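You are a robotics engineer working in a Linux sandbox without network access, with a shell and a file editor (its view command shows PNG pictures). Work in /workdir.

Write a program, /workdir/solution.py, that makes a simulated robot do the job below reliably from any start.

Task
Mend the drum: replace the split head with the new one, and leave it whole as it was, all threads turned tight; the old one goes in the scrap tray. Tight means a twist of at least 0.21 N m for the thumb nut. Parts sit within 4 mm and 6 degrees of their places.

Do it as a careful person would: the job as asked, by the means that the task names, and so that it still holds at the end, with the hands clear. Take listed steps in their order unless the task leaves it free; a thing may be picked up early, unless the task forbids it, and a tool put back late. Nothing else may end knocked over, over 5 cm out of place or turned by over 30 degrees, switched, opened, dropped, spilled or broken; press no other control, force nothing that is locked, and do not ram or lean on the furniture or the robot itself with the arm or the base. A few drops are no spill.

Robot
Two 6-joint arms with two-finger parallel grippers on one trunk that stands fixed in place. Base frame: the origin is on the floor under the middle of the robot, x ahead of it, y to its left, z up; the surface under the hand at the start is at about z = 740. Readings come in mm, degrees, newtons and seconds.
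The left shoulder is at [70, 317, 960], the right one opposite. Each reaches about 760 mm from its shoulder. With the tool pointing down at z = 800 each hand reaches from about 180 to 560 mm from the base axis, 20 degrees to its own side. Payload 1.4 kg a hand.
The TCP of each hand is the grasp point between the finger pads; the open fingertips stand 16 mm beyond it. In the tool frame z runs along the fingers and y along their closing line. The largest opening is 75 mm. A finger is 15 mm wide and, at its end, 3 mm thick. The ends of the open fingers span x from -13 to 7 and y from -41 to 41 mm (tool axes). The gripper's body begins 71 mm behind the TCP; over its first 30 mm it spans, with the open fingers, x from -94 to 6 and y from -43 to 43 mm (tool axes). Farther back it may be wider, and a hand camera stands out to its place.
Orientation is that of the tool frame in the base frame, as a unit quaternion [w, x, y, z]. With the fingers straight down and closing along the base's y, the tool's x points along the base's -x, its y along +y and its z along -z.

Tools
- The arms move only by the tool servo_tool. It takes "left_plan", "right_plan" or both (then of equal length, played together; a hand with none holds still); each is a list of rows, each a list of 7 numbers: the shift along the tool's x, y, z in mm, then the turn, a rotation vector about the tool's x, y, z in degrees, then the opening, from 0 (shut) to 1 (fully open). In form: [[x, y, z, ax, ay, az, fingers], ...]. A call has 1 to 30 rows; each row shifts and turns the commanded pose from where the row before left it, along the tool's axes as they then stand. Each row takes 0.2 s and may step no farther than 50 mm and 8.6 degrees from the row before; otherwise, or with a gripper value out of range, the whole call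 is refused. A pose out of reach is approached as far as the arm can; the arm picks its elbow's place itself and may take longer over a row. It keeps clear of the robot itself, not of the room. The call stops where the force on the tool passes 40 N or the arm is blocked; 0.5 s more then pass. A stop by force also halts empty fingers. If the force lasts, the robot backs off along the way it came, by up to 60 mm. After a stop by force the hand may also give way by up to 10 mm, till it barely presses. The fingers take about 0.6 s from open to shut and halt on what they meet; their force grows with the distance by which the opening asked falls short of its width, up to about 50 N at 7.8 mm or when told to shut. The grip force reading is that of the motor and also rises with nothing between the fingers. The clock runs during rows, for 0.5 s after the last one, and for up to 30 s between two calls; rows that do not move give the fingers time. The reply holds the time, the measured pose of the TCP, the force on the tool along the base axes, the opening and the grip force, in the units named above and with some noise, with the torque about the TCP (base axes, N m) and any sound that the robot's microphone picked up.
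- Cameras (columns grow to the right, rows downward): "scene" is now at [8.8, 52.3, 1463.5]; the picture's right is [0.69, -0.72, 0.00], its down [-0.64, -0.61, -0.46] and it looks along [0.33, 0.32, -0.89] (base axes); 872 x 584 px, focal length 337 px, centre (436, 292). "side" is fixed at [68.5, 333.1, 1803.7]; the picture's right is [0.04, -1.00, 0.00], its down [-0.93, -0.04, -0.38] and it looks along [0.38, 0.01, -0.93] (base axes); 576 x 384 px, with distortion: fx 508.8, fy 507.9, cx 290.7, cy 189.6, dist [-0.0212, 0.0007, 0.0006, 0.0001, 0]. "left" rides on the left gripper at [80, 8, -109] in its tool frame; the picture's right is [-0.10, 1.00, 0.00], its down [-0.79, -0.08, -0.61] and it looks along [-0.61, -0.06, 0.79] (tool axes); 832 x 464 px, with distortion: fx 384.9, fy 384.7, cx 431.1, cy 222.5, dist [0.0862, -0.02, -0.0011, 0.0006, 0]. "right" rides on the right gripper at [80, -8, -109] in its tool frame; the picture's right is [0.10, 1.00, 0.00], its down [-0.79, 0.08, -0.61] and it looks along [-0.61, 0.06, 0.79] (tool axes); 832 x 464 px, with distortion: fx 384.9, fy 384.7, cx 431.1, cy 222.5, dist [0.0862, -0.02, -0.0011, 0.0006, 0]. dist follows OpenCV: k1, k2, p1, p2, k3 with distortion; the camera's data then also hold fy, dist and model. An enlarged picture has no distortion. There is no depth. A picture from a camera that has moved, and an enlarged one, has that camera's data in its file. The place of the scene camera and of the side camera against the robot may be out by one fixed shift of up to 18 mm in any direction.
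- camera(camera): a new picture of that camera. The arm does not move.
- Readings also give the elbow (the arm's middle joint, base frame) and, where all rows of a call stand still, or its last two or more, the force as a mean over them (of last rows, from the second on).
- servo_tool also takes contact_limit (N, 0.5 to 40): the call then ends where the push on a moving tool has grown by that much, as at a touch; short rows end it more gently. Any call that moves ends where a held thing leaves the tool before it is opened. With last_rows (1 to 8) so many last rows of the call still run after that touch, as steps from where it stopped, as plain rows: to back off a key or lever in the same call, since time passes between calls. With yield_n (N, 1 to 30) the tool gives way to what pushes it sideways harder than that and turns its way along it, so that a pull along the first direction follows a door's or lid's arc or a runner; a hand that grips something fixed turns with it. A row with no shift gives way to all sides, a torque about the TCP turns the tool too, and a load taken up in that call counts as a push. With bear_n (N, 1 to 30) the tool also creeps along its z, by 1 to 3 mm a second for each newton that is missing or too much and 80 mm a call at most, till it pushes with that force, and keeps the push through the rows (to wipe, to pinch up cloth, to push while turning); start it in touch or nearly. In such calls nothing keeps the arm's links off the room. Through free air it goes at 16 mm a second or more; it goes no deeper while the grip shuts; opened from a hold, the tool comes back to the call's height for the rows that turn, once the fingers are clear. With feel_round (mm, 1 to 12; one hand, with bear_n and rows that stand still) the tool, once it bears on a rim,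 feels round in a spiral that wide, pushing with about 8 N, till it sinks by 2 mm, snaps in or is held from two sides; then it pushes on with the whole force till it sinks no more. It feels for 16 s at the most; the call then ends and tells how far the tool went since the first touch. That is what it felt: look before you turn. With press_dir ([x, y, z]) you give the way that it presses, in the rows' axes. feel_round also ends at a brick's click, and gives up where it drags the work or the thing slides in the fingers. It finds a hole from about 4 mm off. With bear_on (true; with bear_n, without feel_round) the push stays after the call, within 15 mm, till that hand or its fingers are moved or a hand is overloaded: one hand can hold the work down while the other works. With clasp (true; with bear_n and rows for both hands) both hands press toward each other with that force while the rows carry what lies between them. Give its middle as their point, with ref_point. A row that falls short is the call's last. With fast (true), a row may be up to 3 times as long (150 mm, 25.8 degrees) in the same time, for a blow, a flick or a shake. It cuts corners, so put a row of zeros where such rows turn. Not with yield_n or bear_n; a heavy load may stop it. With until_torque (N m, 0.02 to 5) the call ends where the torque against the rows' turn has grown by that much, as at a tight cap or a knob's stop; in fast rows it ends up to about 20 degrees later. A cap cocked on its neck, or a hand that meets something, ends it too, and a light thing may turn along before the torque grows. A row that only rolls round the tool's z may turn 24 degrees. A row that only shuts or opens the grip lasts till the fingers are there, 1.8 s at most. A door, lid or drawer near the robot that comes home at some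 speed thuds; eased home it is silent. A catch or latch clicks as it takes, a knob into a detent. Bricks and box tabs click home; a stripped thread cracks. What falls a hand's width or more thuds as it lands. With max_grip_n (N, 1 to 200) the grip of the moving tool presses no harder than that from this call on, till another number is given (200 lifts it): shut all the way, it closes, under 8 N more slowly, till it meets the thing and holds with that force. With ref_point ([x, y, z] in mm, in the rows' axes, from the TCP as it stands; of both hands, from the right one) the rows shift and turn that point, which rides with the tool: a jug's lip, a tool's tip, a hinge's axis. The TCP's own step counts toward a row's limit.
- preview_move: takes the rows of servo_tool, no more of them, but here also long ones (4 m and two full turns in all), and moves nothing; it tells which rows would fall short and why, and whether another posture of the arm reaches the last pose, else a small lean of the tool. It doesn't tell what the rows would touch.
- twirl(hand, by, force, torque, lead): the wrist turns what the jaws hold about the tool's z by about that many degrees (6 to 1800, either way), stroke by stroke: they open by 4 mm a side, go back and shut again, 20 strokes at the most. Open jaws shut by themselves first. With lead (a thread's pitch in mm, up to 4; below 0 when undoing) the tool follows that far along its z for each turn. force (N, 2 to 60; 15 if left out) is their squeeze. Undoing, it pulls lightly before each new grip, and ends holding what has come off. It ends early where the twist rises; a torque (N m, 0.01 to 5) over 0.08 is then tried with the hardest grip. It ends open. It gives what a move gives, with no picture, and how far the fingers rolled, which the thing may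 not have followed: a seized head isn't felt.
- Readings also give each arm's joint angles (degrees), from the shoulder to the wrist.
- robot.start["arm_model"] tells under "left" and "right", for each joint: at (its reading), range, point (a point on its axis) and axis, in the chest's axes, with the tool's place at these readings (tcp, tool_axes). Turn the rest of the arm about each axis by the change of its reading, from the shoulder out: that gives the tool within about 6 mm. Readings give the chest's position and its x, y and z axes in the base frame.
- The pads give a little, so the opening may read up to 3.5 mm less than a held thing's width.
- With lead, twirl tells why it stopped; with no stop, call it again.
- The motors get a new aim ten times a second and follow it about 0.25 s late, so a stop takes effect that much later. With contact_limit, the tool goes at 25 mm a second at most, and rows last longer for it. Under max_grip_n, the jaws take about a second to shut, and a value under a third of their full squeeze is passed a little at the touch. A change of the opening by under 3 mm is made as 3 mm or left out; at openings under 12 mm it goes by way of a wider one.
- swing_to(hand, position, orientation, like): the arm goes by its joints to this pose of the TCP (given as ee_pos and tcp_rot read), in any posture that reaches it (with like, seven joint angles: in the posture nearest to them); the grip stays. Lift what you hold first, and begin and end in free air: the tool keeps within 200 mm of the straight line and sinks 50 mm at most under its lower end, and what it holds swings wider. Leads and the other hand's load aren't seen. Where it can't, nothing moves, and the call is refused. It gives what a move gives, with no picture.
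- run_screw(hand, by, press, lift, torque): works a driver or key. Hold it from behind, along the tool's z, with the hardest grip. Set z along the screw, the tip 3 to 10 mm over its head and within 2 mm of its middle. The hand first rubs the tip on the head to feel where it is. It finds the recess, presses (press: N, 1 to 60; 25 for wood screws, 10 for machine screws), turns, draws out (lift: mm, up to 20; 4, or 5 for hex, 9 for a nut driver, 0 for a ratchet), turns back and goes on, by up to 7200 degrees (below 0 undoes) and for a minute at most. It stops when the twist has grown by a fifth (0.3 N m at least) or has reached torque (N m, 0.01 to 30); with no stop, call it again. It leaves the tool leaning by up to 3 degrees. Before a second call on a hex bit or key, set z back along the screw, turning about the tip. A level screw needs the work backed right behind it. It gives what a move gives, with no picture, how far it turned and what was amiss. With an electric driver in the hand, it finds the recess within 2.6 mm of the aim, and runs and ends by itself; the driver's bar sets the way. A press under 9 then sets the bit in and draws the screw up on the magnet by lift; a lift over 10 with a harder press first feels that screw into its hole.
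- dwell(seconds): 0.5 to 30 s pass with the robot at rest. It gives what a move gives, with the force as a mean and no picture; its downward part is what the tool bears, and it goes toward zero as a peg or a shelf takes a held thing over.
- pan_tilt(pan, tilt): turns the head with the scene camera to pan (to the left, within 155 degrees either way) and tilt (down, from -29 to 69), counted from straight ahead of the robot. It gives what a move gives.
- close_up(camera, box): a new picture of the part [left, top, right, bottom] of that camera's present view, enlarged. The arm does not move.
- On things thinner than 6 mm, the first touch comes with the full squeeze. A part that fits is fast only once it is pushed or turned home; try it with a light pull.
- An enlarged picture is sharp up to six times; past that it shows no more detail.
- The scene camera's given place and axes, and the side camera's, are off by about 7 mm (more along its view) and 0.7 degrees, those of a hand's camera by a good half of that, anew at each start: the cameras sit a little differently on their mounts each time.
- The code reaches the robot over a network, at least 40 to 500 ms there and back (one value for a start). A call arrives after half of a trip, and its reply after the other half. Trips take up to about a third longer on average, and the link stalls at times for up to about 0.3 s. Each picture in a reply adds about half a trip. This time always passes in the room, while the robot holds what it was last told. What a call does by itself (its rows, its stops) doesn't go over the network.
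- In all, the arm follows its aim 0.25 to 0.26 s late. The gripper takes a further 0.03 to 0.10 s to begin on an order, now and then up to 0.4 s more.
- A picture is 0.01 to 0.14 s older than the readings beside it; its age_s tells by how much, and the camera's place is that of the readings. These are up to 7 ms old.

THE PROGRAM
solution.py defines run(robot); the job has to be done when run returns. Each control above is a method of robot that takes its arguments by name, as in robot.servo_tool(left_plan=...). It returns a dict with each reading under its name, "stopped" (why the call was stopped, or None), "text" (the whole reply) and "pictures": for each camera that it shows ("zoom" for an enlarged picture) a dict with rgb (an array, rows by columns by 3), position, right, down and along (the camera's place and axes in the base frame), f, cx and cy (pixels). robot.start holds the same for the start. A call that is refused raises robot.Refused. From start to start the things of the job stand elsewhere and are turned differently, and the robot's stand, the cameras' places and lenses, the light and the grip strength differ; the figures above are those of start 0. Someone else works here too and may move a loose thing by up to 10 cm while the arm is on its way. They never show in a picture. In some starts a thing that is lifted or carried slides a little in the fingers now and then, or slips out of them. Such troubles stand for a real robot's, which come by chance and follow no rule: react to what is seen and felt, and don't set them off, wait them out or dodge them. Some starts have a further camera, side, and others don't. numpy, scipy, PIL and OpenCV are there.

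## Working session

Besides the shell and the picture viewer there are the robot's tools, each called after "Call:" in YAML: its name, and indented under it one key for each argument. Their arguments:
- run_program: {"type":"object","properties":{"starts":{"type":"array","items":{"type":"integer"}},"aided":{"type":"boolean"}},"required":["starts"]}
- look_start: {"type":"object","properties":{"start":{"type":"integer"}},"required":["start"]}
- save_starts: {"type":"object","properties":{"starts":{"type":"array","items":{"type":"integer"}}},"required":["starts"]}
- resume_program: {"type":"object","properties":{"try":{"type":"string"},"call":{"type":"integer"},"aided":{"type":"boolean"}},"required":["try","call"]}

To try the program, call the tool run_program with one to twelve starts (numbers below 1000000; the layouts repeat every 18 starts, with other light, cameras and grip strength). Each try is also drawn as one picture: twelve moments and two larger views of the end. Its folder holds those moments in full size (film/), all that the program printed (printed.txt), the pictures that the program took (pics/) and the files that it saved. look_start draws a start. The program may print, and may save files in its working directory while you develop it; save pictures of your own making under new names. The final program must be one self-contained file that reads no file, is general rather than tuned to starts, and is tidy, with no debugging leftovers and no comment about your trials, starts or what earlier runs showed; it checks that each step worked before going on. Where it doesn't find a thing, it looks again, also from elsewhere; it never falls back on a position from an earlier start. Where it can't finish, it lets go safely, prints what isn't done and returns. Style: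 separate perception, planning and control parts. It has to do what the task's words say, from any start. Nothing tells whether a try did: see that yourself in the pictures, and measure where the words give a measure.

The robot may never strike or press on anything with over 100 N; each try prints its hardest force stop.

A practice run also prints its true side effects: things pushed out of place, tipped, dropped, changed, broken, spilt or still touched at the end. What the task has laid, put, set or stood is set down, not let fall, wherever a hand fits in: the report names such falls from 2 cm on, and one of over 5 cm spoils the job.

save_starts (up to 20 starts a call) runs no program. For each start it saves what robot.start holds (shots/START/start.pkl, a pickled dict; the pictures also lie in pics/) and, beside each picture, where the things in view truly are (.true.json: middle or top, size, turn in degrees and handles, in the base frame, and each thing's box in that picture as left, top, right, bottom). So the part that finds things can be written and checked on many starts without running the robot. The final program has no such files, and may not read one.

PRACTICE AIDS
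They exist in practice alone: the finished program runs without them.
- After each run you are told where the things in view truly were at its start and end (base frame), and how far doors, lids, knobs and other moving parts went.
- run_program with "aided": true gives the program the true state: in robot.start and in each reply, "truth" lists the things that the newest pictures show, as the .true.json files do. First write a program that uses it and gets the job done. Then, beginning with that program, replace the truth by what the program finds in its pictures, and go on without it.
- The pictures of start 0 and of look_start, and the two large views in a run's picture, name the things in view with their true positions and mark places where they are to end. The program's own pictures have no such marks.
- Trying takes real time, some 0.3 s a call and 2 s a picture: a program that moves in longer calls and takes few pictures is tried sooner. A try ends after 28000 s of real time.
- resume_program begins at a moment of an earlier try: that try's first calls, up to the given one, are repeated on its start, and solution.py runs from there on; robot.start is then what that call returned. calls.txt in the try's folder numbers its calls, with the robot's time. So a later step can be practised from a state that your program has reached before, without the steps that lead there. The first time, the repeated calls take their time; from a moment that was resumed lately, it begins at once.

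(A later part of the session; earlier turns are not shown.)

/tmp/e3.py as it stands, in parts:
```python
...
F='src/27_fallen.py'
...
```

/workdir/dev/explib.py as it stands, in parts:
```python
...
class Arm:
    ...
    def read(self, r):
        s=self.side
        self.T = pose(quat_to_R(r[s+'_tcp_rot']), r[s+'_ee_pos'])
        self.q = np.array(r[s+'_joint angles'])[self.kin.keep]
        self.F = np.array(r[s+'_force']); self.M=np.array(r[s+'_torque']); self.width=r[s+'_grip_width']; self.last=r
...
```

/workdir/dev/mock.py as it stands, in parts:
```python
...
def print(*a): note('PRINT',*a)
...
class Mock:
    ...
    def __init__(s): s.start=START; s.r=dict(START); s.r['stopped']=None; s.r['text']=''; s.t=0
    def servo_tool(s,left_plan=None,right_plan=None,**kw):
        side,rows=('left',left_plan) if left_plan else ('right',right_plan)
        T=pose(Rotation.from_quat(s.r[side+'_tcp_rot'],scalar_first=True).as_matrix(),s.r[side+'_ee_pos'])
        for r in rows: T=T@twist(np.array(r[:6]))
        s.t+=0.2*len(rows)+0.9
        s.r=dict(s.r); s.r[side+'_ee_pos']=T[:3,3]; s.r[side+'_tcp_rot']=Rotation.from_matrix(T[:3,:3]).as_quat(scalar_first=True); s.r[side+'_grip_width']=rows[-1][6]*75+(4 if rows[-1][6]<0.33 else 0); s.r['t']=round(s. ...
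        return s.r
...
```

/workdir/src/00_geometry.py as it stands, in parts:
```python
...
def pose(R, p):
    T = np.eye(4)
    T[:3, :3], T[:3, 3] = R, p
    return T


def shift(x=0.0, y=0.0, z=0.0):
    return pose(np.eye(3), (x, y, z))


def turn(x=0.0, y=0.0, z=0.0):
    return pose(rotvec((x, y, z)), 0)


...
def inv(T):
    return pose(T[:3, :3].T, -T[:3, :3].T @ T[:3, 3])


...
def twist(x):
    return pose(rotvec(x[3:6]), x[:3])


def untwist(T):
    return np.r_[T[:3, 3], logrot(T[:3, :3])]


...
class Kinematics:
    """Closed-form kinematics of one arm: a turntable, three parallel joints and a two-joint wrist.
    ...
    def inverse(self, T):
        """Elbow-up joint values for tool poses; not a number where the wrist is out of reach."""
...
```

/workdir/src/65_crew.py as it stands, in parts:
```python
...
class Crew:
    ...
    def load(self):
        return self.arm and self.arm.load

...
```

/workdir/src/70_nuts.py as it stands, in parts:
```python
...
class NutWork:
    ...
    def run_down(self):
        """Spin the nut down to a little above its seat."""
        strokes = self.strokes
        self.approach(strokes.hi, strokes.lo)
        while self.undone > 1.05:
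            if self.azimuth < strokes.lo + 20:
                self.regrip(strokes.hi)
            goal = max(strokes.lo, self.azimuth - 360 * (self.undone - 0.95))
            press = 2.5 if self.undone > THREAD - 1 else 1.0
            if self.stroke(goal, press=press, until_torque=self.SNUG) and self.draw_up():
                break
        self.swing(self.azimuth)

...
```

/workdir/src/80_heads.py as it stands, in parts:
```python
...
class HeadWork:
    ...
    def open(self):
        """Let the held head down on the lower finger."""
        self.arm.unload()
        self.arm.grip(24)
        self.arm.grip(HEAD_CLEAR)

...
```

```bash
cd /workdir && cat src/00_geometry.py | sed -n 95,189p; cat > /tmp/cmd.py <<'E'
import sys,glob,pickle
exec(open('/workdir/dev/off.py').read())
np.set_printoptions(precision=2,suppress=True,linewidth=220)
def series(run,side):
    L=pickle.load(open(f'/workdir/runs/{run}/log.pkl','rb'))
    st=L[0][2]; kin=Kinematics(st,side)
    def P(r): return pose(Rotation.from_quat(np.roll(r[side+'_tcp_rot'],-1)).as_matrix(),r[side+'_ee_pos'])
    at=P(st); out=[]; qprev=kin.inverse(at)
    for i,(n,kw,r) in enumerate(L):
        if n!='servo_tool' or side+'_plan' not in kw: continue
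        qs=[kin.inverse(at)]
        for row in kw[side+'_plan']:
            at=at@twist(np.array(row[:6])); qs.append(kin.inverse(at))
        T=P(r); q=kin.inverse(T)
        stopped=r['stopped'] or 'out of reach' in r['text']
        out.append(dict(i=i,qs=np.array(qs),q=q,q0=qprev,at=at,T=T,stopped=stopped,kw=kw,r=r)); qprev=q
        if stopped: at=T
    return kin,out
if __name__=='__main__':
    kin,S=series(sys.argv[1],sys.argv[2])
    for s in S:
        if int(sys.argv[3])<=s['i']<=int(sys.argv[4]):
            print(s['i'],len(s['qs'])-1,'q',s['q'].round(0),'dq',(s['q']-s['q0']).round(1),'cmd-q',s['qs'][-1]-s['q'],'xyz',(s['at'][:3,3]-s['T'][:3,3]).round(1),s['stopped'] or '')
E
python3 /tmp/cmd.py 020_start1 left 0 452 | awk 'NR%3==0' | cut -c1-220 | head -70
```

```text
def tilt_of(T):
    return np.degrees(np.arccos(np.clip(T[2, 2], -1, 1)))


def levelled(T, z):
    return upright(T[0, 3], T[1, 3], z, heading(T[:, 0]))


def flat_distance(a, b):
    return float(np.hypot(a[0] - b[0], a[1] - b[1]))


def tool_turn(azimuth, lean=0.0, roll=0.0):
    """Fingers down with the camera on the side away from azimuth; lean tips the fingers toward azimuth."""
    return turn(z=azimuth) @ turn(y=-lean) @ turn(y=180) @ turn(z=roll)


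def axis_rot(axis, angle):
    """Rotation matrices about a coordinate axis for an array of angles in radians."""
    angle = np.asarray(angle, float)
    R = np.zeros(angle.shape + (3, 3))
    i, j = (axis + 1) % 3, (axis + 2) % 3
    R[..., axis, axis] = 1
    R[..., i, i] = R[..., j, j] = np.cos(angle)
    R[..., j, i] = np.sin(angle)
    R[..., i, j] = -np.sin(angle)
    return R


class Kinematics:
    """Closed-form kinematics of one arm: a turntable, three parallel joints and a two-joint wrist.
    Joint values count from the posture with the upper arm upright and the hand pointing straight ahead."""

    ZERO = np.array([0, 0, 90, 0, 90, 0.0])

    def __init__(self, start, side):
        model = start["arm_model"][side]
        moving = [i for i, (lo, hi) in enumerate(model["range"]) if hi > lo]
        chest = np.array(start["chest position"])
        T, points, axes = np.eye(4), [], []
        for i, zero in zip(moving, self.ZERO):
            point, axis = np.array(model["point"][i]) + chest, unit(model["axis"][i])
            points.append(apply(T, point))
            axes.append(T[:3, :3] @ axis)
            R = rotvec(axis * (zero - model["at"][i]))
            T = T @ pose(R, point - R @ point)
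        tcp = apply(T, np.array(model["tcp"]) + chest)
        sign = np.sign([axes[i][k] for i, k in enumerate((2, 1, 1, 1, 2, 0))])
        ends = (np.array(model["range"])[moving] - self.ZERO[:, None]) * sign[:, None]
        self.lo, self.hi = ends.min(1), ends.max(1)
        plane = np.array([1.0, 0, 1])
        wrist = np.array([points[4][0], points[0][1], points[3][2]])
        self.base = np.array([points[0][0], points[0][1], points[1][2]])
        self.links = [(b - a) * plane for a, b in zip([self.base, *points[1:4]], [*points[1:4], wrist])]
        self.tool = pose(rotvec((0, 90, 0)), (tcp - wrist) * plane)

    def frames(self, q):
        """Shoulder, elbow, first wrist joint and wrist centre, and the tool's pose, for rows of joint values."""
        a = np.radians(q)
        table = axis_rot(2, a[..., 0])
        points, p = [], self.base
        for i, link in enumerate(self.links):
            R = table @ axis_rot(1, a[..., 1:i + 1].sum(-1))
            p = p + R @ link
            points.append(p)
        T = np.zeros(a.shape[:-1] + (4, 4))
        T[..., :3, :3], T[..., :3, 3], T[..., 3, 3] = R @ axis_rot(2, a[..., 4]) @ axis_rot(0, a[..., 5]), p, 1
        return points, T @ self.tool

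    def forward(self, q):
        return self.frames(q)[1]

    def inverse(self, T):
        """Elbow-up joint values for tool poses; not a number where the wrist is out of reach."""
        W = T @ inv(self.tool)
        p = W[..., :3, 3] - self.base
        q0 = np.arctan2(p[..., 1], p[..., 0])
        R = axis_rot(2, -q0) @ W[..., :3, :3]
        pitch = np.arctan2(-R[..., 2, 0], R[..., 0, 0])
        q4 = np.arcsin(np.clip(R[..., 1, 0], -1, 1))
        q5 = np.arctan2(-R[..., 1, 2], R[..., 1, 1])
        shoulder, upper, fore, hand = (complex(link[0], -link[2]) for link in self.links)
        goal = np.hypot(p[..., 0], p[..., 1]) - 1j * p[..., 2] - shoulder - hand * np.exp(1j * pitch)
        cos = (np.abs(goal) ** 2 - abs(upper) ** 2 - abs(fore) ** 2) / (2 * abs(upper) * abs(fore))
        bend = np.arccos(np.where(np.abs(cos) <= 1, cos, np.nan))
        q2 = bend - np.angle(fore / upper)
        q1 = np.angle(goal / upper) - np.angle(abs(upper) + abs(fore) * np.exp(1j * bend))
        return wrap(np.degrees(np.stack([q0, q1, q2, pitch - q1 - q2, q4, q5], -1)))

    def margin(self, q):
        """Degrees to the nearest joint limit or to the stretched elbow; negative if out of reach."""
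        room = np.minimum(np.minimum(q - self.lo, self.hi - q).min(-1), q[..., 2] + 62)
        return np.where(np.isnan(room), -90.0, room)
17 24 q [-39.  18.  -7.  69.  -0.  -2.] dq [-114.6   35.   -22.6   -3.    -0.8   -1.3] cmd-q [-0.12  0.77 -0.66 -0.38  0.29 -0.02] xyz [ 3.5 -2.8 -1.6] 
24 16 q [-41.  10.  26.  25.  -0.   1.] dq [ -4.  -39.3  65.8 -55.7   1.1  86.2] cmd-q [-0.17 -0.54  0.38 -0.39  0.03  0.4 ] xyz [-0.4 -0.6  1.9] 
30 30 q [-39.  57. -44.  61.  31. -59.] dq [   0.7   12.8   -7.5  -20.9   32.1 -150.8] cmd-q [ 0.26 -1.04  0.93 -0.84  0.35 -0.4 ] xyz [3.  1.9 5.5] 
36 3 q [-26.  57. -39.  56. -34.  65.] dq [ 0.1  0.8  1.5 -1.8 -0.2  0.6] cmd-q [ 0.22  0.92  0.35 -0.48 -0.41  0.21] xyz [-0.6  1.3 -9.3] 
40 10 q [-26.  56. -40.  58. -34.  64.] dq [ 13.1  -0.6  -1.9   2.9 -64.5 122.4] cmd-q [ 0.17  1.48 -1.9   1.02 -0.32  0.57] xyz [ 2.1 -0.1 -4. ] 
44 10 q [-26.  56. -40.  58. -34.  64.] dq [ 13.1  -0.2  -2.7   3.5 -64.3 122.4] cmd-q [ 0.22  1.48 -1.79  0.89 -0.61  0.65] xyz [ 2.  -0.4 -4.2] 
48 10 q [-26.  56. -40.  58. -34.  64.] dq [ 13.3  -0.5  -2.2   3.  -64.5 123.2] cmd-q [ 0.26  1.43 -1.57  0.8  -0.53  0.47] xyz [ 1.8  0.4 -4.9] 
52 10 q [-26.  56. -40.  58. -34.  64.] dq [ 13.   -1.   -1.1   2.1 -63.9 123.5] cmd-q [ 0.28  1.66 -2.08  1.09 -0.54  0.49] xyz [ 2.4  0.2 -4.5] 
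56 10 q [-26.  56. -39.  58. -34.  64.] dq [ 13.2  -1.   -0.9   1.8 -64.7 123.1] cmd-q [ 0.32  1.88 -2.7   1.56 -0.57  0.72] xyz [ 3.   0.3 -3.6] 
60 10 q [-25.  56. -41.  59. -34.  65.] dq [ 13.3  -0.4  -2.8   3.7 -64.5 123.6] cmd-q [ 0.17  1.49 -1.72  0.61 -0.41  0.15] xyz [ 2.4 -0.6 -4.6] 
64 10 q [-25.  56. -40.  59. -34.  65.] dq [ 13.3  -0.1  -3.2   4.1 -64.5 123.1] cmd-q [ 0.23  1.65 -1.92  0.69 -0.42  0.22] xyz [ 3.  -0.2 -5.1] 
68 10 q [-25.  55. -39.  58. -34.  65.] dq [ 13.   -0.7  -1.6   2.9 -63.7 122.5] cmd-q [ 0.21  2.04 -2.8   1.42 -0.61  0.42] xyz [ 2.9 -0.9 -4.4] 
72 10 q [-25.  55. -40.  59. -34.  65.] dq [ 13.4  -0.1  -3.    4.  -64.7 123.1] cmd-q [ 0.24  1.95 -2.57  1.14 -0.55  0.41] xyz [ 3.4 -0.6 -4.6] 
76 10 q [-25.  56. -40.  59. -34.  65.] dq [ 13.2   0.5  -4.4   5.1 -64.6 122.5] cmd-q [ 0.29  1.8  -2.39  1.14 -0.56  0.46] xyz [ 3.2 -0.1 -4.2] 
80 10 q [-25.  55. -39.  58. -34.  65.] dq [ 13.3  -0.7  -2.5   4.  -64.7 123. ] cmd-q [ 0.29  2.34 -3.42  1.69 -0.51  0.32] xyz [ 4.3 -0.5 -4.1] 
84 10 q [-38.  55. -36.  54.  30. -57.] dq [ -12.9   -2.4    4.3   -3.3   64.2 -122.2] cmd-q [-0.07  2.16 -3.5   2.95  0.7  -1.55] xyz [ 0.8  0.3 -3.1] 
88 10 q [-38.  56. -37.  55.  30. -59.] dq [ -13.2   -0.8    1.5   -1.1   64.3 -123.5] cmd-q [-0.04  1.06 -1.54  1.12  0.58 -0.43] xyz [ 1.1  0.6 -1.9] 
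92 10 q [-38.  55. -37.  55.  30. -58.] dq [ -13.    -0.9    1.7   -1.5   64.7 -122.8] cmd-q [-0.18  1.51 -2.43  2.01  0.42 -1.07] xyz [-0.1 -1.  -2.2] 
96 10 q [-38.  55. -36.  55.  31. -58.] dq [ -13.2   -0.7    1.3   -1.    64.7 -122.8] cmd-q [ 0.05  1.38 -2.17  1.71  0.14 -0.96] xyz [ 0.9 -0.  -2.3] 
100 10 q [-38.  54. -35.  53.  30. -58.] dq [ -13.3   -1.9    3.5   -3.1   64.6 -122.9] cmd-q [-0.11  1.99 -3.29  2.71  0.35 -1.34] xyz [ 0.4 -1.  -2.6] 
104 10 q [-38.  55. -36.  54.  30. -58.] dq [ -13.4   -2.1    3.8   -3.4   64.8 -123.7] cmd-q [ 0.    1.68 -2.68  2.09  0.32 -0.66] xyz [ 1.   0.1 -2.5] 
108 10 q [-38.  55. -37.  55.  30. -58.] dq [ -13.1   -0.4    0.5   -0.7   64.4 -123.2] cmd-q [ 0.04  1.37 -1.83  0.97  0.66 -0.29] xyz [ 2.6  0.7 -3. ] 
112 10 q [-38.  55. -36.  55.  30. -58.] dq [ -12.9   -1.     1.6   -1.4   64.4 -123.2] cmd-q [-0.06  1.84 -2.74  1.75  0.66 -0.37] xyz [ 2.1 -0.1 -3.2] 
116 10 q [-38.  55. -36.  55.  31. -59.] dq [ -13.3   -1.3    2.    -1.5   64.5 -124.2] cmd-q [ 0.04  1.52 -1.99  1.07  0.28 -0.01] xyz [ 2.  -0.1 -3.9] 
120 8 q [-34.  41.  -9.  24.  11. -16.] dq [ -9.7 -15.1  29.2 -33.   45.5 -82. ] cmd-q [ 0.03  1.51 -1.96  1.49  0.21 -0.09] xyz [ 1.8 -0.3 -4.5] 
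124 8 q [-33.  40.  -8.  23.   7. -11.] dq [ -4.3  -0.8   0.8  -0.7  19.4 -28.2] cmd-q [-0.09  1.4  -1.39  0.98  0.58  0.02] xyz [ 1.3  0.2 -5.9] 
129 23 q [-10.  44.  -3.  49. -36.  91.] dq [ 23.3   6.1   7.2  20.8 -43.  101.7] cmd-q [ 0.19  1.45 -0.74 -0.01 -0.91  0.24] xyz [ 0.7 -1.2 -6.5] 
133 1 q [-10.  46.  -2.  46. -36.  91.] dq [ 0.1  0.  -0.   0.  -0.   0.1] cmd-q [ 0.14  0.1  -0.04 -0.08 -0.11 -0.11] xyz [ 0.5  0.7 -0.5] 
137 6 q [-22.  29.   2.  59.  -2. -97.] dq [-0.5  2.   5.6 -7.6  1.  -4. ] cmd-q [ 0.05  1.45 -0.55  0.02  0.15  0.1 ] xyz [ 1.   0.4 -7.3] 
143 3 q [-34.  32.   4.  55.  -1. 101.] dq [-0.1  1.2  1.8 -2.7  0.1 -0.1] cmd-q [-0.04  1.03 -0.58  0.07  0.23  0.05] xyz [ 1.1 -0.3 -4.3] 
147 10 q [-22.  31.   4.  55.  -1. -96.] dq [  12.4   -4.5    7.    -2.6   -0.1 -173.2] cmd-q [ 0.14 -0.3   0.03 -0.7  -0.76 -0.51] xyz [ 3.1 -2.5  2.5] 
151 13 q [-21.  30.   5.  55.  -1. -97.] dq [  12.9   -1.1    1.5   -0.7   -0.2 -197.3] cmd-q [ 0.21  0.22 -0.79 -0.06 -0.68  0.3 ] xyz [ 3.9 -2.1  2.5] 
155 13 q [-21.  30.   5.  55.  -1. -96.] dq [  12.7   -0.2    0.1    0.    -0.3 -197.2] cmd-q [ 0.13 -0.28 -0.03 -0.53 -0.54 -0.5 ] xyz [ 3.  -1.8  2.5] 
159 13 q [-21.  30.   5.  55.  -2. -97.] dq [  13.3   -0.4    0.7   -0.4   -0.8 -197.5] cmd-q [ 0.12 -0.33 -0.35 -0.15 -0.14  0.1 ] xyz [ 3.2 -0.8  3.8] 
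163 13 q [-21.  30.   5.  55.  -2. -96.] dq [  13.    -0.3    0.2   -0.2   -0.7 -197.2] cmd-q [ 0.2  -0.07 -0.38 -0.25 -0.33  0.02] xyz [ 3.4 -0.9  2.4] 
167 13 q [-21.  30.   4.  56.  -1. -96.] dq [  12.5   -0.1   -0.1    0.2   -0.5 -196.9] cmd-q [ 0.17 -0.48  0.13 -0.63 -0.5  -0.85] xyz [ 3.2 -1.5  3.1] 
171 13 q [-21.  30.   5.  55.  -2. -96.] dq [  13.1   -0.4    0.6   -0.3   -0.8 -196.7] cmd-q [ 0.17 -0.15 -0.49 -0.17 -0.13 -0.26] xyz [ 4.1 -0.7  3.1] 
175 13 q [-21.  30.   5.  55.  -2. -96.] dq [  13.1   -0.3    0.4   -0.3   -0.8 -196.9] cmd-q [ 0.17 -0.19 -0.33 -0.24 -0.23 -0.27] xyz [ 3.5 -0.8  2.9] 
179 13 q [-21.  30.   5.  55.  -1. -97.] dq [  12.8   -0.6    0.8   -0.7   -0.5 -197.6] cmd-q [ 0.17 -0.02 -0.51 -0.28 -0.54 -0.01] xyz [ 3.9 -1.9  2.8] 
183 13 q [-21.  30.   5.  56.  -1. -96.] dq [  12.7   -0.1   -0.     0.2   -0.5 -197. ] cmd-q [ 0.08 -0.11 -0.49 -0.21 -0.54 -0.52] xyz [ 3.7 -2.5  3.3] 
187 13 q [-21.  30.   5.  55.  -2. -96.] dq [  12.9   -0.6    0.9   -1.    -0.8 -197.1] cmd-q [ 0.1  -0.16 -0.53 -0.04 -0.22 -0.34] xyz [ 3.6 -1.3  3.5] 
191 11 q [-23.  38.  -9.  62.  -2. -44.] dq [  11.2    8.1  -13.3    5.1   -0.2 -144.6] cmd-q [ 0.34 -0.   -0.62 -0.08 -1.24 -0.14] xyz [ 3.1 -2.7  3.1] 
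195 8 q [-26.  40. -13.  63.  -2. -11.] dq [  3.   -0.2   0.4  -0.4  -0.2 -26.2] cmd-q [ 0.34 -0.3  -0.38  0.12 -0.89 -0.54] xyz [ 1.6 -1.5  3.6] 
200 27 q [-61.  62. -37.  67.  -1.  78.] dq [-34.8  23.1 -21.4  -1.2   0.8  88.3] cmd-q [ 0.67  1.1  -1.71  0.47  0.08  0.64] xyz [ 7.  -0.  -1.8] 
204 1 q [-61.  63. -37.  65.  -1.  77.] dq [-0.   0.2 -0.4  0.3  0.1 -0. ] cmd-q [ 0.26  0.04  0.02 -0.1  -0.17  0.19] xyz [ 1.6  0.7 -0.5] 
208 7 q [-42.  28.   3.  59.  -2. -96.] dq [  1.3   0.2   9.   -9.1  -0.  -10.2] cmd-q [ 0.65  1.25 -0.47  0.16 -0.44  0.14] xyz [ 2.5  2.  -5.7] 
214 3 q [-55.  31.   5.  55.  -1. 101.] dq [-0.   1.1  1.7 -2.8  0.1 -0. ] cmd-q [ 0.26  1.02 -0.06  0.01  0.02  0.65] xyz [ 0.7  2.2 -6.4] 
218 14 q [-55.  30.   3.  58.  -1. 101.] dq [-13.2  -0.5  -3.    3.8   0.5 197. ] cmd-q [ 0.3  -0.8   0.39 -0.11  0.01  0.77] xyz [1.6 1.2 3.6] 
222 14 q [-55.  29.   3.  58.  -1. 101.] dq [-13.1  -0.9  -1.9   3.    0.8 197.3] cmd-q [ 0.25 -0.53 -0.17  0.21  0.17  0.85] xyz [2.5 0.1 4.3] 
226 14 q [-55.  29.   3.  58.  -1. 100.] dq [-13.2  -0.7  -2.4   3.1   0.6 196.6] cmd-q [ 0.27 -0.51 -0.01  0.06  0.06  0.98] xyz [2.2 0.2 3.5] 
230 14 q [-55.  29.   4.  57.  -1. 100.] dq [-13.2  -0.9  -2.    3.1   0.4 197.1] cmd-q [ 0.39 -0.29 -0.46  0.27  0.04  0.88] xyz [ 3.5 -0.3  3.9] 
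234 14 q [-55.  29.   4.  58.  -1. 100.] dq [-13.2  -0.6  -2.4   3.2   0.2 196.9] cmd-q [ 0.3  -0.66  0.06 -0.19  0.15  0.9 ] xyz [ 3.1 -0.2  4.2] 
238 14 q [-55.  28.   5.  57.  -1. 100.] dq [-13.5  -0.7  -2.    2.7   0.5 196.5] cmd-q [ 0.41 -0.24 -0.82  0.56  0.12  1.12] xyz [ 4.3 -0.9  5.1] 
242 14 q [-55.  27.   6.  57.  -1. 100.] dq [-13.3  -0.5  -2.5   3.2   0.2 197.2] cmd-q [ 0.44 -0.43 -0.35  0.27  0.11  0.94] xyz [3.7 0.2 4.4] 
246 14 q [-55.  27.   6.  58.  -1. 100.] dq [-13.5  -0.4  -2.7   3.3   0.5 196.9] cmd-q [ 0.35 -0.73  0.02 -0.04  0.1   0.6 ] xyz [2.9 0.3 4.6] 
250 14 q [-56.  27.   7.  57.  -1. 100.] dq [-13.6  -0.6  -2.2   2.9   0.4 196.7] cmd-q [ 0.46 -0.46 -0.34  0.26  0.18  0.94] xyz [3.9 0.4 4.5] 
254 14 q [-56.  26.   7.  57.  -1. 100.] dq [-13.9  -0.7  -2.5   3.5   0.4 196.4] cmd-q [ 0.52 -0.56 -0.06 -0.13  0.07  1.02] xyz [4.1 0.3 3.8] 
258 14 q [-56.  26.   8.  57.  -1.  99.] dq [-14.   -0.7  -2.3   3.6   0.7 196. ] cmd-q [ 0.55 -0.36 -0.63  0.4  -0.01  1.29] xyz [ 4.5 -0.5  4.9] 
262 8 q [-50.  37. -10.  64.  -2.  15.] dq [-6.5  2.  -6.   4.6 -0.2 57.2] cmd-q [ 0.28  1.17 -1.73  1.05  0.25  0.76] xyz [ 4.3 -0.2 -0.5] 
266 8 q [-47.  37.  -7.  60.  -1. -12.] dq [  2.9  -1.2   1.7  -1.7   0.1 -27. ] cmd-q [ 0.71 -0.01 -0.83  0.78 -1.01  0.13] xyz [2.3 0.3 3.8] 
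271 19 q [-60.  50. -14.  56.  -3.  49.] dq [-13.   14.2  -3.8  -9.7  -1.2  60.6] cmd-q [ 0.25  1.25 -0.8   0.67 -0.37  0.74] xyz [ 0.3  1.8 -5.8] 
275 1 q [-61.  51. -14.  53.  -3.  49.] dq [-0.  0. -0.  0. -0. -0.] cmd-q [ 0.2   0.28 -0.55  0.35 -0.1   0.41] xyz [ 1.7 -0.3  0.1] 
279 4 q [ 77. -18.  15.  72.  -0.   1.] dq [16.9 -7.5  5.1 -0.1  0.1 -5.5] cmd-q [-1.23  0.29 -0.51 -0.01  0.63 -1.58] xyz [4.5 0.9 1.5] 
366 13 q [-33.  30.   4.  59.  -2. -74.] dq [-0.2 -3.1 -2.9  7.3  0.   0.3] cmd-q [ 0.45 -0.61 -2.79  0.88 -0.49  0.26] xyz [11.7 -5.6 15.3] 
371 1 q [  6.  67. -41.  64.  -2. -95.] dq [ 0.2 -1.1  1.8 -1.3 -0.1 -0. ] cmd-q [-0.1   1.54 -2.85  1.95  0.01  0.23] xyz [ 1.  -0.8 -1. ] 
376 7 q [ -5.  47.  52. -70. -62. -62.] dq [-0.3  9.5 -2.1 -7.7  0.1 -0.3] cmd-q [-0.22  0.06 -1.5   1.31  0.52 -0.42] xyz [ 7.3 -1.6  0.2] 
383 18 q [-55.  49. -17.  18. -38. -52.] dq [-45.7  16.6 -70.5  73.9  17.2  13. ] cmd-q [ 0.41  1.42 -2.79  1.62 -0.54  0.5 ] xyz [ 5.7 -2.6  0.9] 
388 1 q [-55.  54. -15.  12. -39. -52.] dq [ 0.   0.3 -0.   0.1 -0.   0. ] cmd-q [ 0.56  1.59 -2.09  1.83 -0.63  0.78] xyz [ 4.7  1.3 -5.5] 
391 6 q [-54.  53. -13.   9. -39. -51.] dq [-0.  -6.5  0.2  5.4 -0.  -0.2] cmd-q [ 0.75 -0.45 -2.87  3.05 -0.89  0.8 ] xyz [ 8.3 -1.3 16.3] 
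395 27 q [-19.  24.  24.   3.  -0.   1.] dq [-96.1  42.    8.8 -69.    0.7  -0.4] cmd-q [ 0.21  1.64 -1.9   1.18  0.04  0.18] xyz [ 4.5  0.4 -4. ] 
```

```bash
cd /workdir && cat > /tmp/fitE.py <<'E'
exec(open('/tmp/cmd.py').read().split("if __name__")[0])
from scipy.optimize import least_squares
def free_samples(S):
    out=[]
    for a,s in zip([None]+S[:-1],S):
        if s['stopped']: out.append(None); continue
        qs=s['qs']; r=s['r']
        if len(qs)<8 or 'until_torque' in s['kw']: continue
        side='left' if 'left_plan' in s['kw'] else 'right'
        if abs(r[side+'_grip_width']-27.9)<1 and s['kw'][side+'_plan'][-1][6]*75>20 and s['kw'].get('fast'): continue
        if np.abs(qs[-1]-qs[-2]).max()>0.01 or np.abs(qs[-1]-qs[0]).max()<15: continue
        d=np.diff(qs,axis=0); way=np.zeros(6); ok=np.zeros(6,bool)
        for j in range(6):
            nz=np.flatnonzero(np.abs(d[:,j])>0.05)
            if not len(nz): continue
            way[j]=np.sign(d[nz[-1],j]); k=nz[-1]; run=0
            while k>=0 and d[k,j]*way[j]>-0.02: run+=abs(d[k,j]); k-=1
            ok[j]=run>3.5
        out.append((s,way,ok))
    return out
def fit(kin,samples,anchor,useE=True):
    C=np.array([s['at'] for s,_,_ in samples]); Q=np.array([s['q'] for s,_,_ in samples]); W=np.array([w for _,w,_ in samples]); OK=np.array([o for _,_,o in samples])
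    A=shift(*anchor)
    def res(x):
        E=A@twist(x[:6]*useE)@inv(A); qc=kin.inverse(E@C)
        r=np.nan_to_num(qc-Q-W*x[6:12]-x[12:18])
        return np.r_[(r*OK).ravel()/0.15,x[:3]/10,x[3:6]/2,x[12:]/0.3,(x[6:12]-0.4)/0.5]
    o=least_squares(res,np.r_[np.zeros(6),np.full(6,.4),np.zeros(6)],loss='soft_l1')
    r=res(o.x)[:OK.size].reshape(-1,6)*0.15
    return o.x,np.sqrt((r**2).sum(0)/OK.sum(0))
if __name__=='__main__':
  for run in ['020_start1','020_start2','020_start4','020_start5']:
    for side in ('left','right'):
        kin,S=series(run,side); F=free_samples(S); first=F[:F.index(None)] if None in F else F
        L=pickle.load(open(f'/workdir/runs/{run}/log.pkl','rb'))[0][2]
        T0=pose(Rotation.from_quat(np.roll(L[side+'_tcp_rot'],-1)).as_matrix(),L[side+'_ee_pos'])
        x,rms=fit(kin,first,T0[:3,3]); x0,rms0=fit(kin,first,T0[:3,3],False)
        nominal=untwist(turn(y=180)@inv(pose(T0[:3,:3],np.zeros(3))))[3:]
        print(run,side,len(first),'quat',L[side+'_tcp_rot'],'\n   E',x[:6],'nominal',nominal,'fr',x[6:12],'sag',x[12:],'\n   rms',rms,'without E',rms0)
E
python3 /tmp/fitE.py
```

```text
020_start1 left 128 quat [0.0, -0.002, 1.0, 0.007] 
   E [-5.81  2.69 -0.23 -0.04 -0.32 -0.27] nominal [-0.8  -0.   -0.23] fr [0.14 0.74 0.28 0.15 0.47 0.2 ] sag [-0.01 -1.04  1.33 -0.64 -0.04  0.42] 
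   rms [0.28 0.58 1.21 0.64 0.26 0.35] without E [0.27 0.9  1.64 0.86 0.22 0.36]
020_start1 right 42 quat [0.0, -0.003, 1.0, 0.005] 
   E [ 0.02 -2.23  0.37 -0.37  0.44  0.24] nominal [-0.57 -0.   -0.34] fr [0.2  0.77 0.3  0.03 0.3  0.34] sag [ 0.   -0.06 -0.09  0.48  0.04 -0.38] 
   rms [0.11 0.19 0.27 0.22 0.15 0.19] without E [0.11 0.2  0.3  0.26 0.19 0.19]
020_start2 left 156 quat [0.004, -0.001, 1.0, 0.003] 
   E [ 2.32 -1.79 -0.44 -0.34  0.66 -0.06] nominal [-0.34  0.46 -0.11] fr [0.29 0.85 0.56 0.5  0.64 0.59] sag [ 0.   -0.16  0.44 -0.03 -0.29 -0.28] 
   rms [0.21 0.52 0.98 0.64 0.22 0.3 ] without E [0.22 0.58 1.12 0.73 0.22 0.4 ]
020_start2 right 43 quat [0.004, -0.003, 1.0, 0.0] 
   E [-1.24  0.33  2.37 -0.15 -0.06 -0.  ] nominal [ 0.    0.46 -0.34] fr [0.32 0.95 0.68 0.58 0.55 0.5 ] sag [-0.   -0.39  0.01  0.1  -0.03 -0.14] 
   rms [0.14 0.35 0.69 0.45 0.14 0.22] without E [0.14 0.36 0.72 0.48 0.15 0.22]
020_start4 left 79 quat [0.001, 0.003, 1.0, -0.004] 
   E [ 3.13  0.66 -1.35 -0.12 -0.01 -0.35] nominal [0.46 0.11 0.34] fr [0.23 0.85 0.75 0.6  0.43 0.66] sag [-0.    0.14  0.29 -0.55  0.04  0.01] 
   rms [0.12 0.27 0.54 0.48 0.33 0.35] without E [0.19 0.41 0.84 0.85 0.31 0.49]
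020_start4 right 83 quat [-0.001, -0.001, 1.0, 0.003] 
   E [ 0.28  0.57 -3.27  0.23 -0.06 -0.1 ] nominal [-0.34 -0.11 -0.11] fr [0.19 0.78 0.38 0.41 0.37 0.37] sag [ 0.    0.12  0.7  -0.96  0.16  0.02] 
   rms [0.09 0.4  0.45 0.31 0.17 0.24] without E [0.09 0.41 0.46 0.32 0.17 0.24]
020_start5 left 77 quat [0.004, 0.003, 1.0, -0.001] 
   E [ 1.22  3.78 15.63 -1.75 -2.17 -0.45] nominal [0.11 0.46 0.34] fr [0.13 0.95 0.64 0.52 0.96 0.71] sag [-0.01 -2.74 -0.02  0.15  0.7   0.39] 
   rms [0.55 0.41 0.61 0.92 0.87 0.81] without E [0.56 0.54 1.07 1.59 0.72 1.06]
020_start5 right 64 quat [0.0, -0.001, 1.0, 0.003] 
   E [ 0.21  1.18 -5.48 -0.39  0.88 -0.12] nominal [-0.34 -0.   -0.11] fr [0.11 0.64 0.32 0.3  0.33 0.56] sag [-0.    0.79  0.06 -0.03  0.03 -0.09] 
   rms [0.1  0.26 0.36 0.26 0.18 0.26] without E [0.12 0.26 0.38 0.26 0.09 0.28]
```

```bash
cd /workdir && cat > /tmp/drift.py <<'E'
exec(open('/tmp/cmd.py').read().split("if __name__")[0])
run,side,a,b=sys.argv[1],sys.argv[2],int(sys.argv[3]),int(sys.argv[4])
kin,S=series(run,side)
for s in S:
    if a<=s['i']<=b:
        D=s['at']@inv(s['T']); rv=untwist(D)[3:]
        print(s['i'],len(s['qs'])-1,'F' if s['kw'].get('fast') else ' ','xyz',(s['at'][:3,3]-s['T'][:3,3]).round(1),'rot',rv,'cmd-q',s['qs'][-1]-s['q'],[l for l in s['r']['text'].split('\n') if not l.startswith(('left_','right_','t:','chest','head pan'))])
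E
python3 /tmp/drift.py 020_start5 left 0 340 | awk 'NR%4==1' | cut -c1-200 | head -50;  python3 /tmp/drift.py 020_start5 left 322 345 | cut -c1-200
```

```text
1 8   xyz [-0.8  0.6 -0.2] rot [-0.34 -0.52 -0.68] cmd-q [-0.1  -0.77  0.67 -0.5  -0.08  0.58] ["left joints allow a turn about the tool's z of: [130.0, -130.0]"]
176 10   xyz [ 2.  -0.  -2.7] rot [0.16 0.68 0.78] cmd-q [ 0.33  1.07 -1.25  0.73 -0.41 -0.45] ["left joints allow a turn about the tool's z of: [20.0, -30.0]"]
184 30   xyz [2.5 0.9 3.6] rot [-0.48 -0.51  1.29] cmd-q [ 0.36 -0.77  0.33 -0.28 -0.08 -0.93] ["left joints allow a turn about the tool's z of: [220.0, -20.0]"]
191 3   xyz [-1.9  2.4 -5.2] rot [1.09 0.47 0.02] cmd-q [-0.14  0.79  0.06  0.27  0.36 -0.16] ["left joints allow a turn about the tool's z of: [10.0, -230.0]"]
197 3   xyz [-2.1  2.4 -7. ] rot [ 0.64  0.42 -0.01] cmd-q [-0.04  0.59  0.8  -0.63  0.1  -0.03] ["left joints allow a turn about the tool's z of: [10.0, -230.0]"]
202 13 F xyz [1.9 1.6 2.2] rot [-0.03 -0.56  0.81] cmd-q [ 0.22 -0.62  0.37 -0.24  0.31 -0.58] ["left joints allow a turn about the tool's z of: [220.0, -20.0]"]
207 14 F xyz [ 0.1 -0.2  4.3] rot [-0.3  -0.58 -0.49] cmd-q [-0.1  -0.85  0.32 -0.06  0.24  0.39] ["left joints allow a turn about the tool's z of: [10.0, -230.0]"]
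213 3   xyz [-3.3  2.3 -5.7] rot [ 0.76  0.4  -0.1 ] cmd-q [-0.22  0.39  0.82 -0.36  0.19 -0.12] ["left joints allow a turn about the tool's z of: [10.0, -230.0]"]
218 13 F xyz [2.1 1.9 1.6] rot [ 0.1  -0.62  1.13] cmd-q [ 0.21 -0.63  0.48 -0.33  0.46 -0.92] ["left joints allow a turn about the tool's z of: [220.0, -20.0]"]
223 14 F xyz [0.5 0.1 5.1] rot [-0.29 -0.72 -0.6 ] cmd-q [-0.07 -0.97  0.32 -0.03  0.35  0.53] ["left joints allow a turn about the tool's z of: [10.0, -230.0]"]
229 3   xyz [-0.4  4.2 -5.1] rot [0.64 0.36 0.12] cmd-q [ 0.31  0.35  0.71 -0.34  0.15  0.18] ["left joints allow a turn about the tool's z of: [10.0, -230.0]"]
234 13 F xyz [2.  2.6 2.7] rot [-0.47 -0.56  0.82] cmd-q [ 0.5  -0.94  0.8  -0.6  -0.05 -0.31] ["left joints allow a turn about the tool's z of: [220.0, -20.0]"]
239 8 F xyz [-1.2  0.5 -0.4] rot [ 0.58  0.1  -0.85] cmd-q [-0.27  0.21 -0.15  0.43  0.35  0.57] ["left joints allow a turn about the tool's z of: [100.0, -140.0]"]
244 4   xyz [ 0.8 -2.2 10.5] rot [-0.86 -0.61  0.33] cmd-q [-0.02 -0.98 -0.95  0.9  -0.24 -0.35] ["left joints allow a turn about the tool's z of: [130.0, -110.0]"]
251 1   xyz [0.9 0.6 0.7] rot [-0.05 -0.16  0.28] cmd-q [ 0.16 -0.13  0.02 -0.04  0.07 -0.12] ["left joints allow a turn about the tool's z of: [70.0, -170.0]"]
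258 9 F xyz [-1.2 -0.4  5. ] rot [-0.78 -0.39 -0.45] cmd-q [-0.21 -1.18  0.74 -0.42  0.08  0.24] ["left joints allow a turn about the tool's z of: [10.0, -230.0]"]
264 14 F xyz [-0.2 -0.7  6. ] rot [-0.64 -0.51 -0.36] cmd-q [-0.15 -1.02  0.26 -0.02  0.24  0.21] ["left joints allow a turn about the tool's z of: [10.0, -230.0]"]
270 3   xyz [ 1.1  3.8 -4.4] rot [0.76 0.09 0.12] cmd-q [ 0.26  0.35  0.51 -0.12  0.19  0.14] ["left joints allow a turn about the tool's z of: [10.0, -230.0]"]
275 13 F xyz [1.6 0.5 4. ] rot [-0.56 -0.67  1.01] cmd-q [ 0.12 -1.13  0.82 -0.55  0.26 -0.89] ["left joints allow a turn about the tool's z of: [220.0, -20.0]"]
280 14 F xyz [-0.9  0.7  5.6] rot [-0.52 -0.42 -0.61] cmd-q [-0.16 -1.23  0.68 -0.09  0.21  0.45] ["left joints allow a turn about the tool's z of: [10.0, -230.0]"]
286 3   xyz [-1.3  0.8 -1.8] rot [0.46 0.01 0.17] cmd-q [-0.2   0.3  -0.04  0.17  0.15 -0.37] ["left joints allow a turn about the tool's z of: [10.0, -230.0]"]
291 13 F xyz [1.8 1.3 2.7] rot [-0.31 -0.99  0.8 ] cmd-q [ 0.02 -1.11  1.01 -0.74  0.67 -0.77] ["left joints allow a turn about the tool's z of: [220.0, -20.0]"]
296 14 F xyz [-0.4 -0.3  6.4] rot [-0.37 -0.59 -0.61] cmd-q [-0.23 -0.94  0.07  0.32  0.42  0.38] ["left joints allow a turn about the tool's z of: [10.0, -230.0]"]
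302 3   xyz [-1.7  2.1 -3.2] rot [ 0.96 -0.03  0.41] cmd-q [-0.28  0.55 -0.07  0.4   0.37 -0.69] ["left joints allow a turn about the tool's z of: [10.0, -230.0]"]
307 11 F xyz [0.9 0.3 4.2] rot [-0.74 -0.01  1.12] cmd-q [ 0.34 -1.    0.71 -0.37 -0.37 -0.79] ["left joints allow a turn about the tool's z of: [170.0, -70.0]"]
312 5   xyz [ 2.3 -0.9 12.5] rot [-1.25 -0.25  0.12] cmd-q [ 0.35 -1.35 -0.71  0.85 -0.39  0.23] ["left joints allow a turn about the tool's z of: [130.0, -110.0]"]
319 1   xyz [ 2.9 -3.6 -1.8] rot [-0.72 -1.61 -0.11] cmd-q [-0.25 -0.14  0.68 -1.76  1.27 -0.17] ["left joints allow a turn about the tool's z of: [0.0, -170.0]"]
325 7   xyz [ -3.4   1.7 -14.7] rot [ 1.81 -0.62  0.41] cmd-q [-0.68  0.41  2.64 -2.4   1.77 -1.11] ["left joints allow a turn about the tool's z of: [130.0, -110.0]"]
331 12   xyz [ -5.3  -0.4 -12.1] rot [ 0.39 -0.15  0.03] cmd-q [-0.33 -0.64  4.12 -3.54  0.41 -0.36] ["left joints allow a turn about the tool's z of: [110.0, -120.0]"]
337 7   xyz [ -5.2   0.1 -12. ] rot [ 1.56 -0.38 -0.08] cmd-q [-0.33  0.6   1.23 -1.56  1.63  0.23] ["left joints allow a turn about the tool's z of: [130.0, -110.0]"]
323 23   xyz [-0.   0.9 -1.3] rot [ 0.55 -2.01  0.83] cmd-q [-0.43 -2.05  3.74 -2.95  1.7  -1.27] ["left joints allow a turn about the tool's z of: [130.0, -110.0]"]
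325 7   xyz [ -3.4   1.7 -14.7] rot [ 1.81 -0.62  0.41] cmd-q [-0.68  0.41  2.64 -2.4   1.77 -1.11] ["left joints allow a turn about the tool's z of: [130.0, -110.0]"]
326 2   xyz [ -3.6   1.1 -13.2] rot [ 1.87 -0.98  0.38] cmd-q [-0.85  0.17  2.7  -2.47  2.05 -1.25] ["left joints allow a turn about the tool's z of: [130.0, -110.0]"]
327 15   xyz [-1.9 -2.5  4.6] rot [-0.94 -1.13  0.35] cmd-q [-0.34 -2.27  2.88 -2.12 -0.   -0.69] ["left joints allow a turn about the tool's z of: [130.0, -110.0]"]
329 13   xyz [ 1.6 -1.5  0.4] rot [ 0.32 -1.51 -0.07] cmd-q [-0.35 -1.54  2.66 -2.51  0.67 -0.29] ["left joints allow a turn about the tool's z of: [110.0, -120.0]"]
331 12   xyz [ -5.3  -0.4 -12.1] rot [ 0.39 -0.15  0.03] cmd-q [-0.33 -0.64  4.12 -3.54  0.41 -0.36] ["left joints allow a turn about the tool's z of: [110.0, -120.0]"]
332 1   xyz [ 0.1 -1.2 -1. ] rot [ 0.08 -0.84  0.01] cmd-q [-0.22 -1.02  2.1  -1.88  0.27 -0.23] ["left joints allow a turn about the tool's z of: [110.0, -120.0]"]
333 7   xyz [ 1.9  0.3 10.4] rot [ 0.16 -2.09  0.1 ] cmd-q [-0.12 -3.34  3.72 -2.39  0.65 -0.24] ["left joints allow a turn about the tool's z of: [110.0, -120.0]"]
335 18   xyz [ -4.9  -1.3 -10.1] rot [ 0.55 -0.54  0.08] cmd-q [-0.4  -0.03  2.64 -5.02  0.71 -2.07] ["left joints allow a turn about the tool's z of: [130.0, -120.0]"]
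337 7   xyz [ -5.2   0.1 -12. ] rot [ 1.56 -0.38 -0.08] cmd-q [-0.33  0.6   1.23 -1.56  1.63  0.23] ["left joints allow a turn about the tool's z of: [130.0, -110.0]"]
339 8   xyz [ -5.5  -4.9 -14.1] rot [ 1.53 -1.88 -0.38] cmd-q [-1.11  0.86  0.98 -2.49  2.17  0.68] ["left joints allow a turn about the tool's z of: [150.0, -90.0]"]
340 19   xyz [-0.6  0.1  0.3] rot [ 0.25 -2.35  0.52] cmd-q [-0.05 -1.51  1.96 -3.35  1.1  -0.75] ["left joints allow a turn about the tool's z of: [150.0, -100.0]"]
341 1   xyz [-0.2 -0.9 -0.8] rot [ 0.44 -1.61 -0.03] cmd-q [-0.2  -0.51  0.23 -0.14  0.91  1.  ] ["left joints allow a turn about the tool's z of: [150.0, -100.0]"]
342 1   xyz [-1.7 -0.5 -5.6] rot [ 0.38 -1.47  0.31] cmd-q [-0.17 -0.47  1.9  -3.55  0.93 -0.85] ["left joints allow a turn about the tool's z of: [150.0, -100.0]"]
343 7   xyz [-0.8  0.5 -8.5] rot [ 0.64 -1.2   0.53] cmd-q [ 0.04 -1.01  3.15 -6.31  0.88 -3.19] ["left joints allow a turn about the tool's z of: [120.0, -130.0]"]
344 21   xyz [-12.8  -7.6  -4.7] rot [ 0.86 -1.19  1.  ] cmd-q [ 3.4  -3.64  3.79 -1.38 -1.64  1.96] ["left joints allow a turn about the tool's z of: [130.0, -120.0]"]
```

```bash
cd /workdir && python3 /tmp/drift.py 020_start5 left 310 324 | cut -c1-150; python3 - <<'E'
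import pickle,numpy as np
np.set_printoptions(precision=2,suppress=True,linewidth=200)
L=pickle.load(open('/workdir/runs/020_start5/log.pkl','rb'))
for i in (315,316,318,319):
    n,kw,r=L[i]; print(i,n,len(kw.get('left_plan',[])),{k:v for k,v in r.items() if k.startswith('left')}); 
print(np.array(L[315][1].get('left_plan',[])))
print(L[315][2]['text'])
E
```

```text
310 3   xyz [-2.3  1.4 -3.7] rot [ 0.6   0.5  -0.16] cmd-q [-0.13  0.44  0.2   0.12 -0.2   0.04] ["left joints allow a turn about the tool's z of: [10
311 8   xyz [ 0.3 -0.2  3.7] rot [-0.55 -0.06  0.89] cmd-q [ 0.19 -0.73  0.36 -0.16 -0.21 -0.7 ] ["left joints allow a turn about the tool's z of: [13
312 5   xyz [ 2.3 -0.9 12.5] rot [-1.25 -0.25  0.12] cmd-q [ 0.35 -1.35 -0.71  0.85 -0.39  0.23] ["left joints allow a turn about the tool's z of: [13
313 4   xyz [ 2.  -1.1 13.5] rot [-1.08 -0.44  0.67] cmd-q [ 0.27 -1.17 -1.23  1.23 -0.14 -0.4 ] ["left joints allow a turn about the tool's z of: [13
316 16   xyz [-1.4  2.2 -4.2] rot [ 0.88  0.14 -0.76] cmd-q [-0.17  0.55  0.03  0.3   0.17  0.59] ["left joints allow a turn about the tool's z of: [0
318 10   xyz [ -0.6   1.5 -16.3] rot [ 1.47 -1.53  0.08] cmd-q [-0.64  2.12  0.01 -1.24  1.91 -0.75] ["left joints allow a turn about the tool's z of:
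319 1   xyz [ 2.9 -3.6 -1.8] rot [-0.72 -1.61 -0.11] cmd-q [-0.25 -0.14  0.68 -1.76  1.27 -0.17] ["left joints allow a turn about the tool's z of: [0.
320 1   xyz [ 2.8 -2.5 -4. ] rot [-0.21 -1.58 -0.11] cmd-q [-0.27  0.37  0.28 -1.37  1.41 -0.18] ["left joints allow a turn about the tool's z of: [0.
321 6   xyz [ 0.8 -2.9 -2.5] rot [-0.11 -1.33 -0.07] cmd-q [-0.44  0.3   0.05 -0.93  1.21 -0.38] ["left joints allow a turn about the tool's z of: [60
323 23   xyz [-0.   0.9 -1.3] rot [ 0.55 -2.01  0.83] cmd-q [-0.43 -2.05  3.74 -2.95  1.7  -1.27] ["left joints allow a turn about the tool's z of: [1
315 camera 0 {}
316 servo_tool 16 {'left_ee_pos': [245.4, -135.4, 799.7], 'left_tcp_rot': [-0.001, 0.864, 0.504, -0.014], 'left_force': [0.2, 1.5, 0.8], 'left_mean force': [-0.23, 1.82, 1.03], 'left_torque': [0.0, 0.01, 0.03], 'left_grip_width': 27.9, 'left_grip_force': 26.5, 'left_joint angles': [70.4, 61.5, 0.0, 52.5, 65.8, 88.4, -49.1], 'left_elbow': [145.0, 63.1, 1086.1], "left joints allow a turn about the tool's z of": [0.0, -170.0]}
318 servo_tool 10 {'left_ee_pos': [244.1, -133.8, 788.0], 'left_tcp_rot': [-0.007, 0.863, 0.504, -0.008], 'left_force': [-1.8, 4.4, 0.0], 'left_torque': [-0.04, 0.04, -0.04], 'left_grip_width': 27.9, 'left_grip_force': 26.4, 'left_joint angles': [70.7, 62.9, 0.0, 52.7, 65.0, 89.0, -48.7], 'left_elbow': [144.0, 59.1, 1080.1], "left joints allow a turn about the tool's z of": [0.0, -170.0]}
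319 servo_tool 1 {'left_ee_pos': [242.0, -130.6, 792.7], 'left_tcp_rot': [-0.018, 0.862, 0.506, -0.017], 'left_force': [-0.4, 0.9, -2.2], 'left_torque': [-0.05, -0.05, 0.08], 'left_grip_width': 27.9, 'left_grip_force': 26.4, 'left_joint angles': [70.3, 62.8, 0.0, 51.8, 67.1, 87.7, -49.0], 'left_elbow': [145.9, 60.0, 1081.0], "left joints allow a turn about the tool's z of": [0.0, -170.0]}
[]
taken
```

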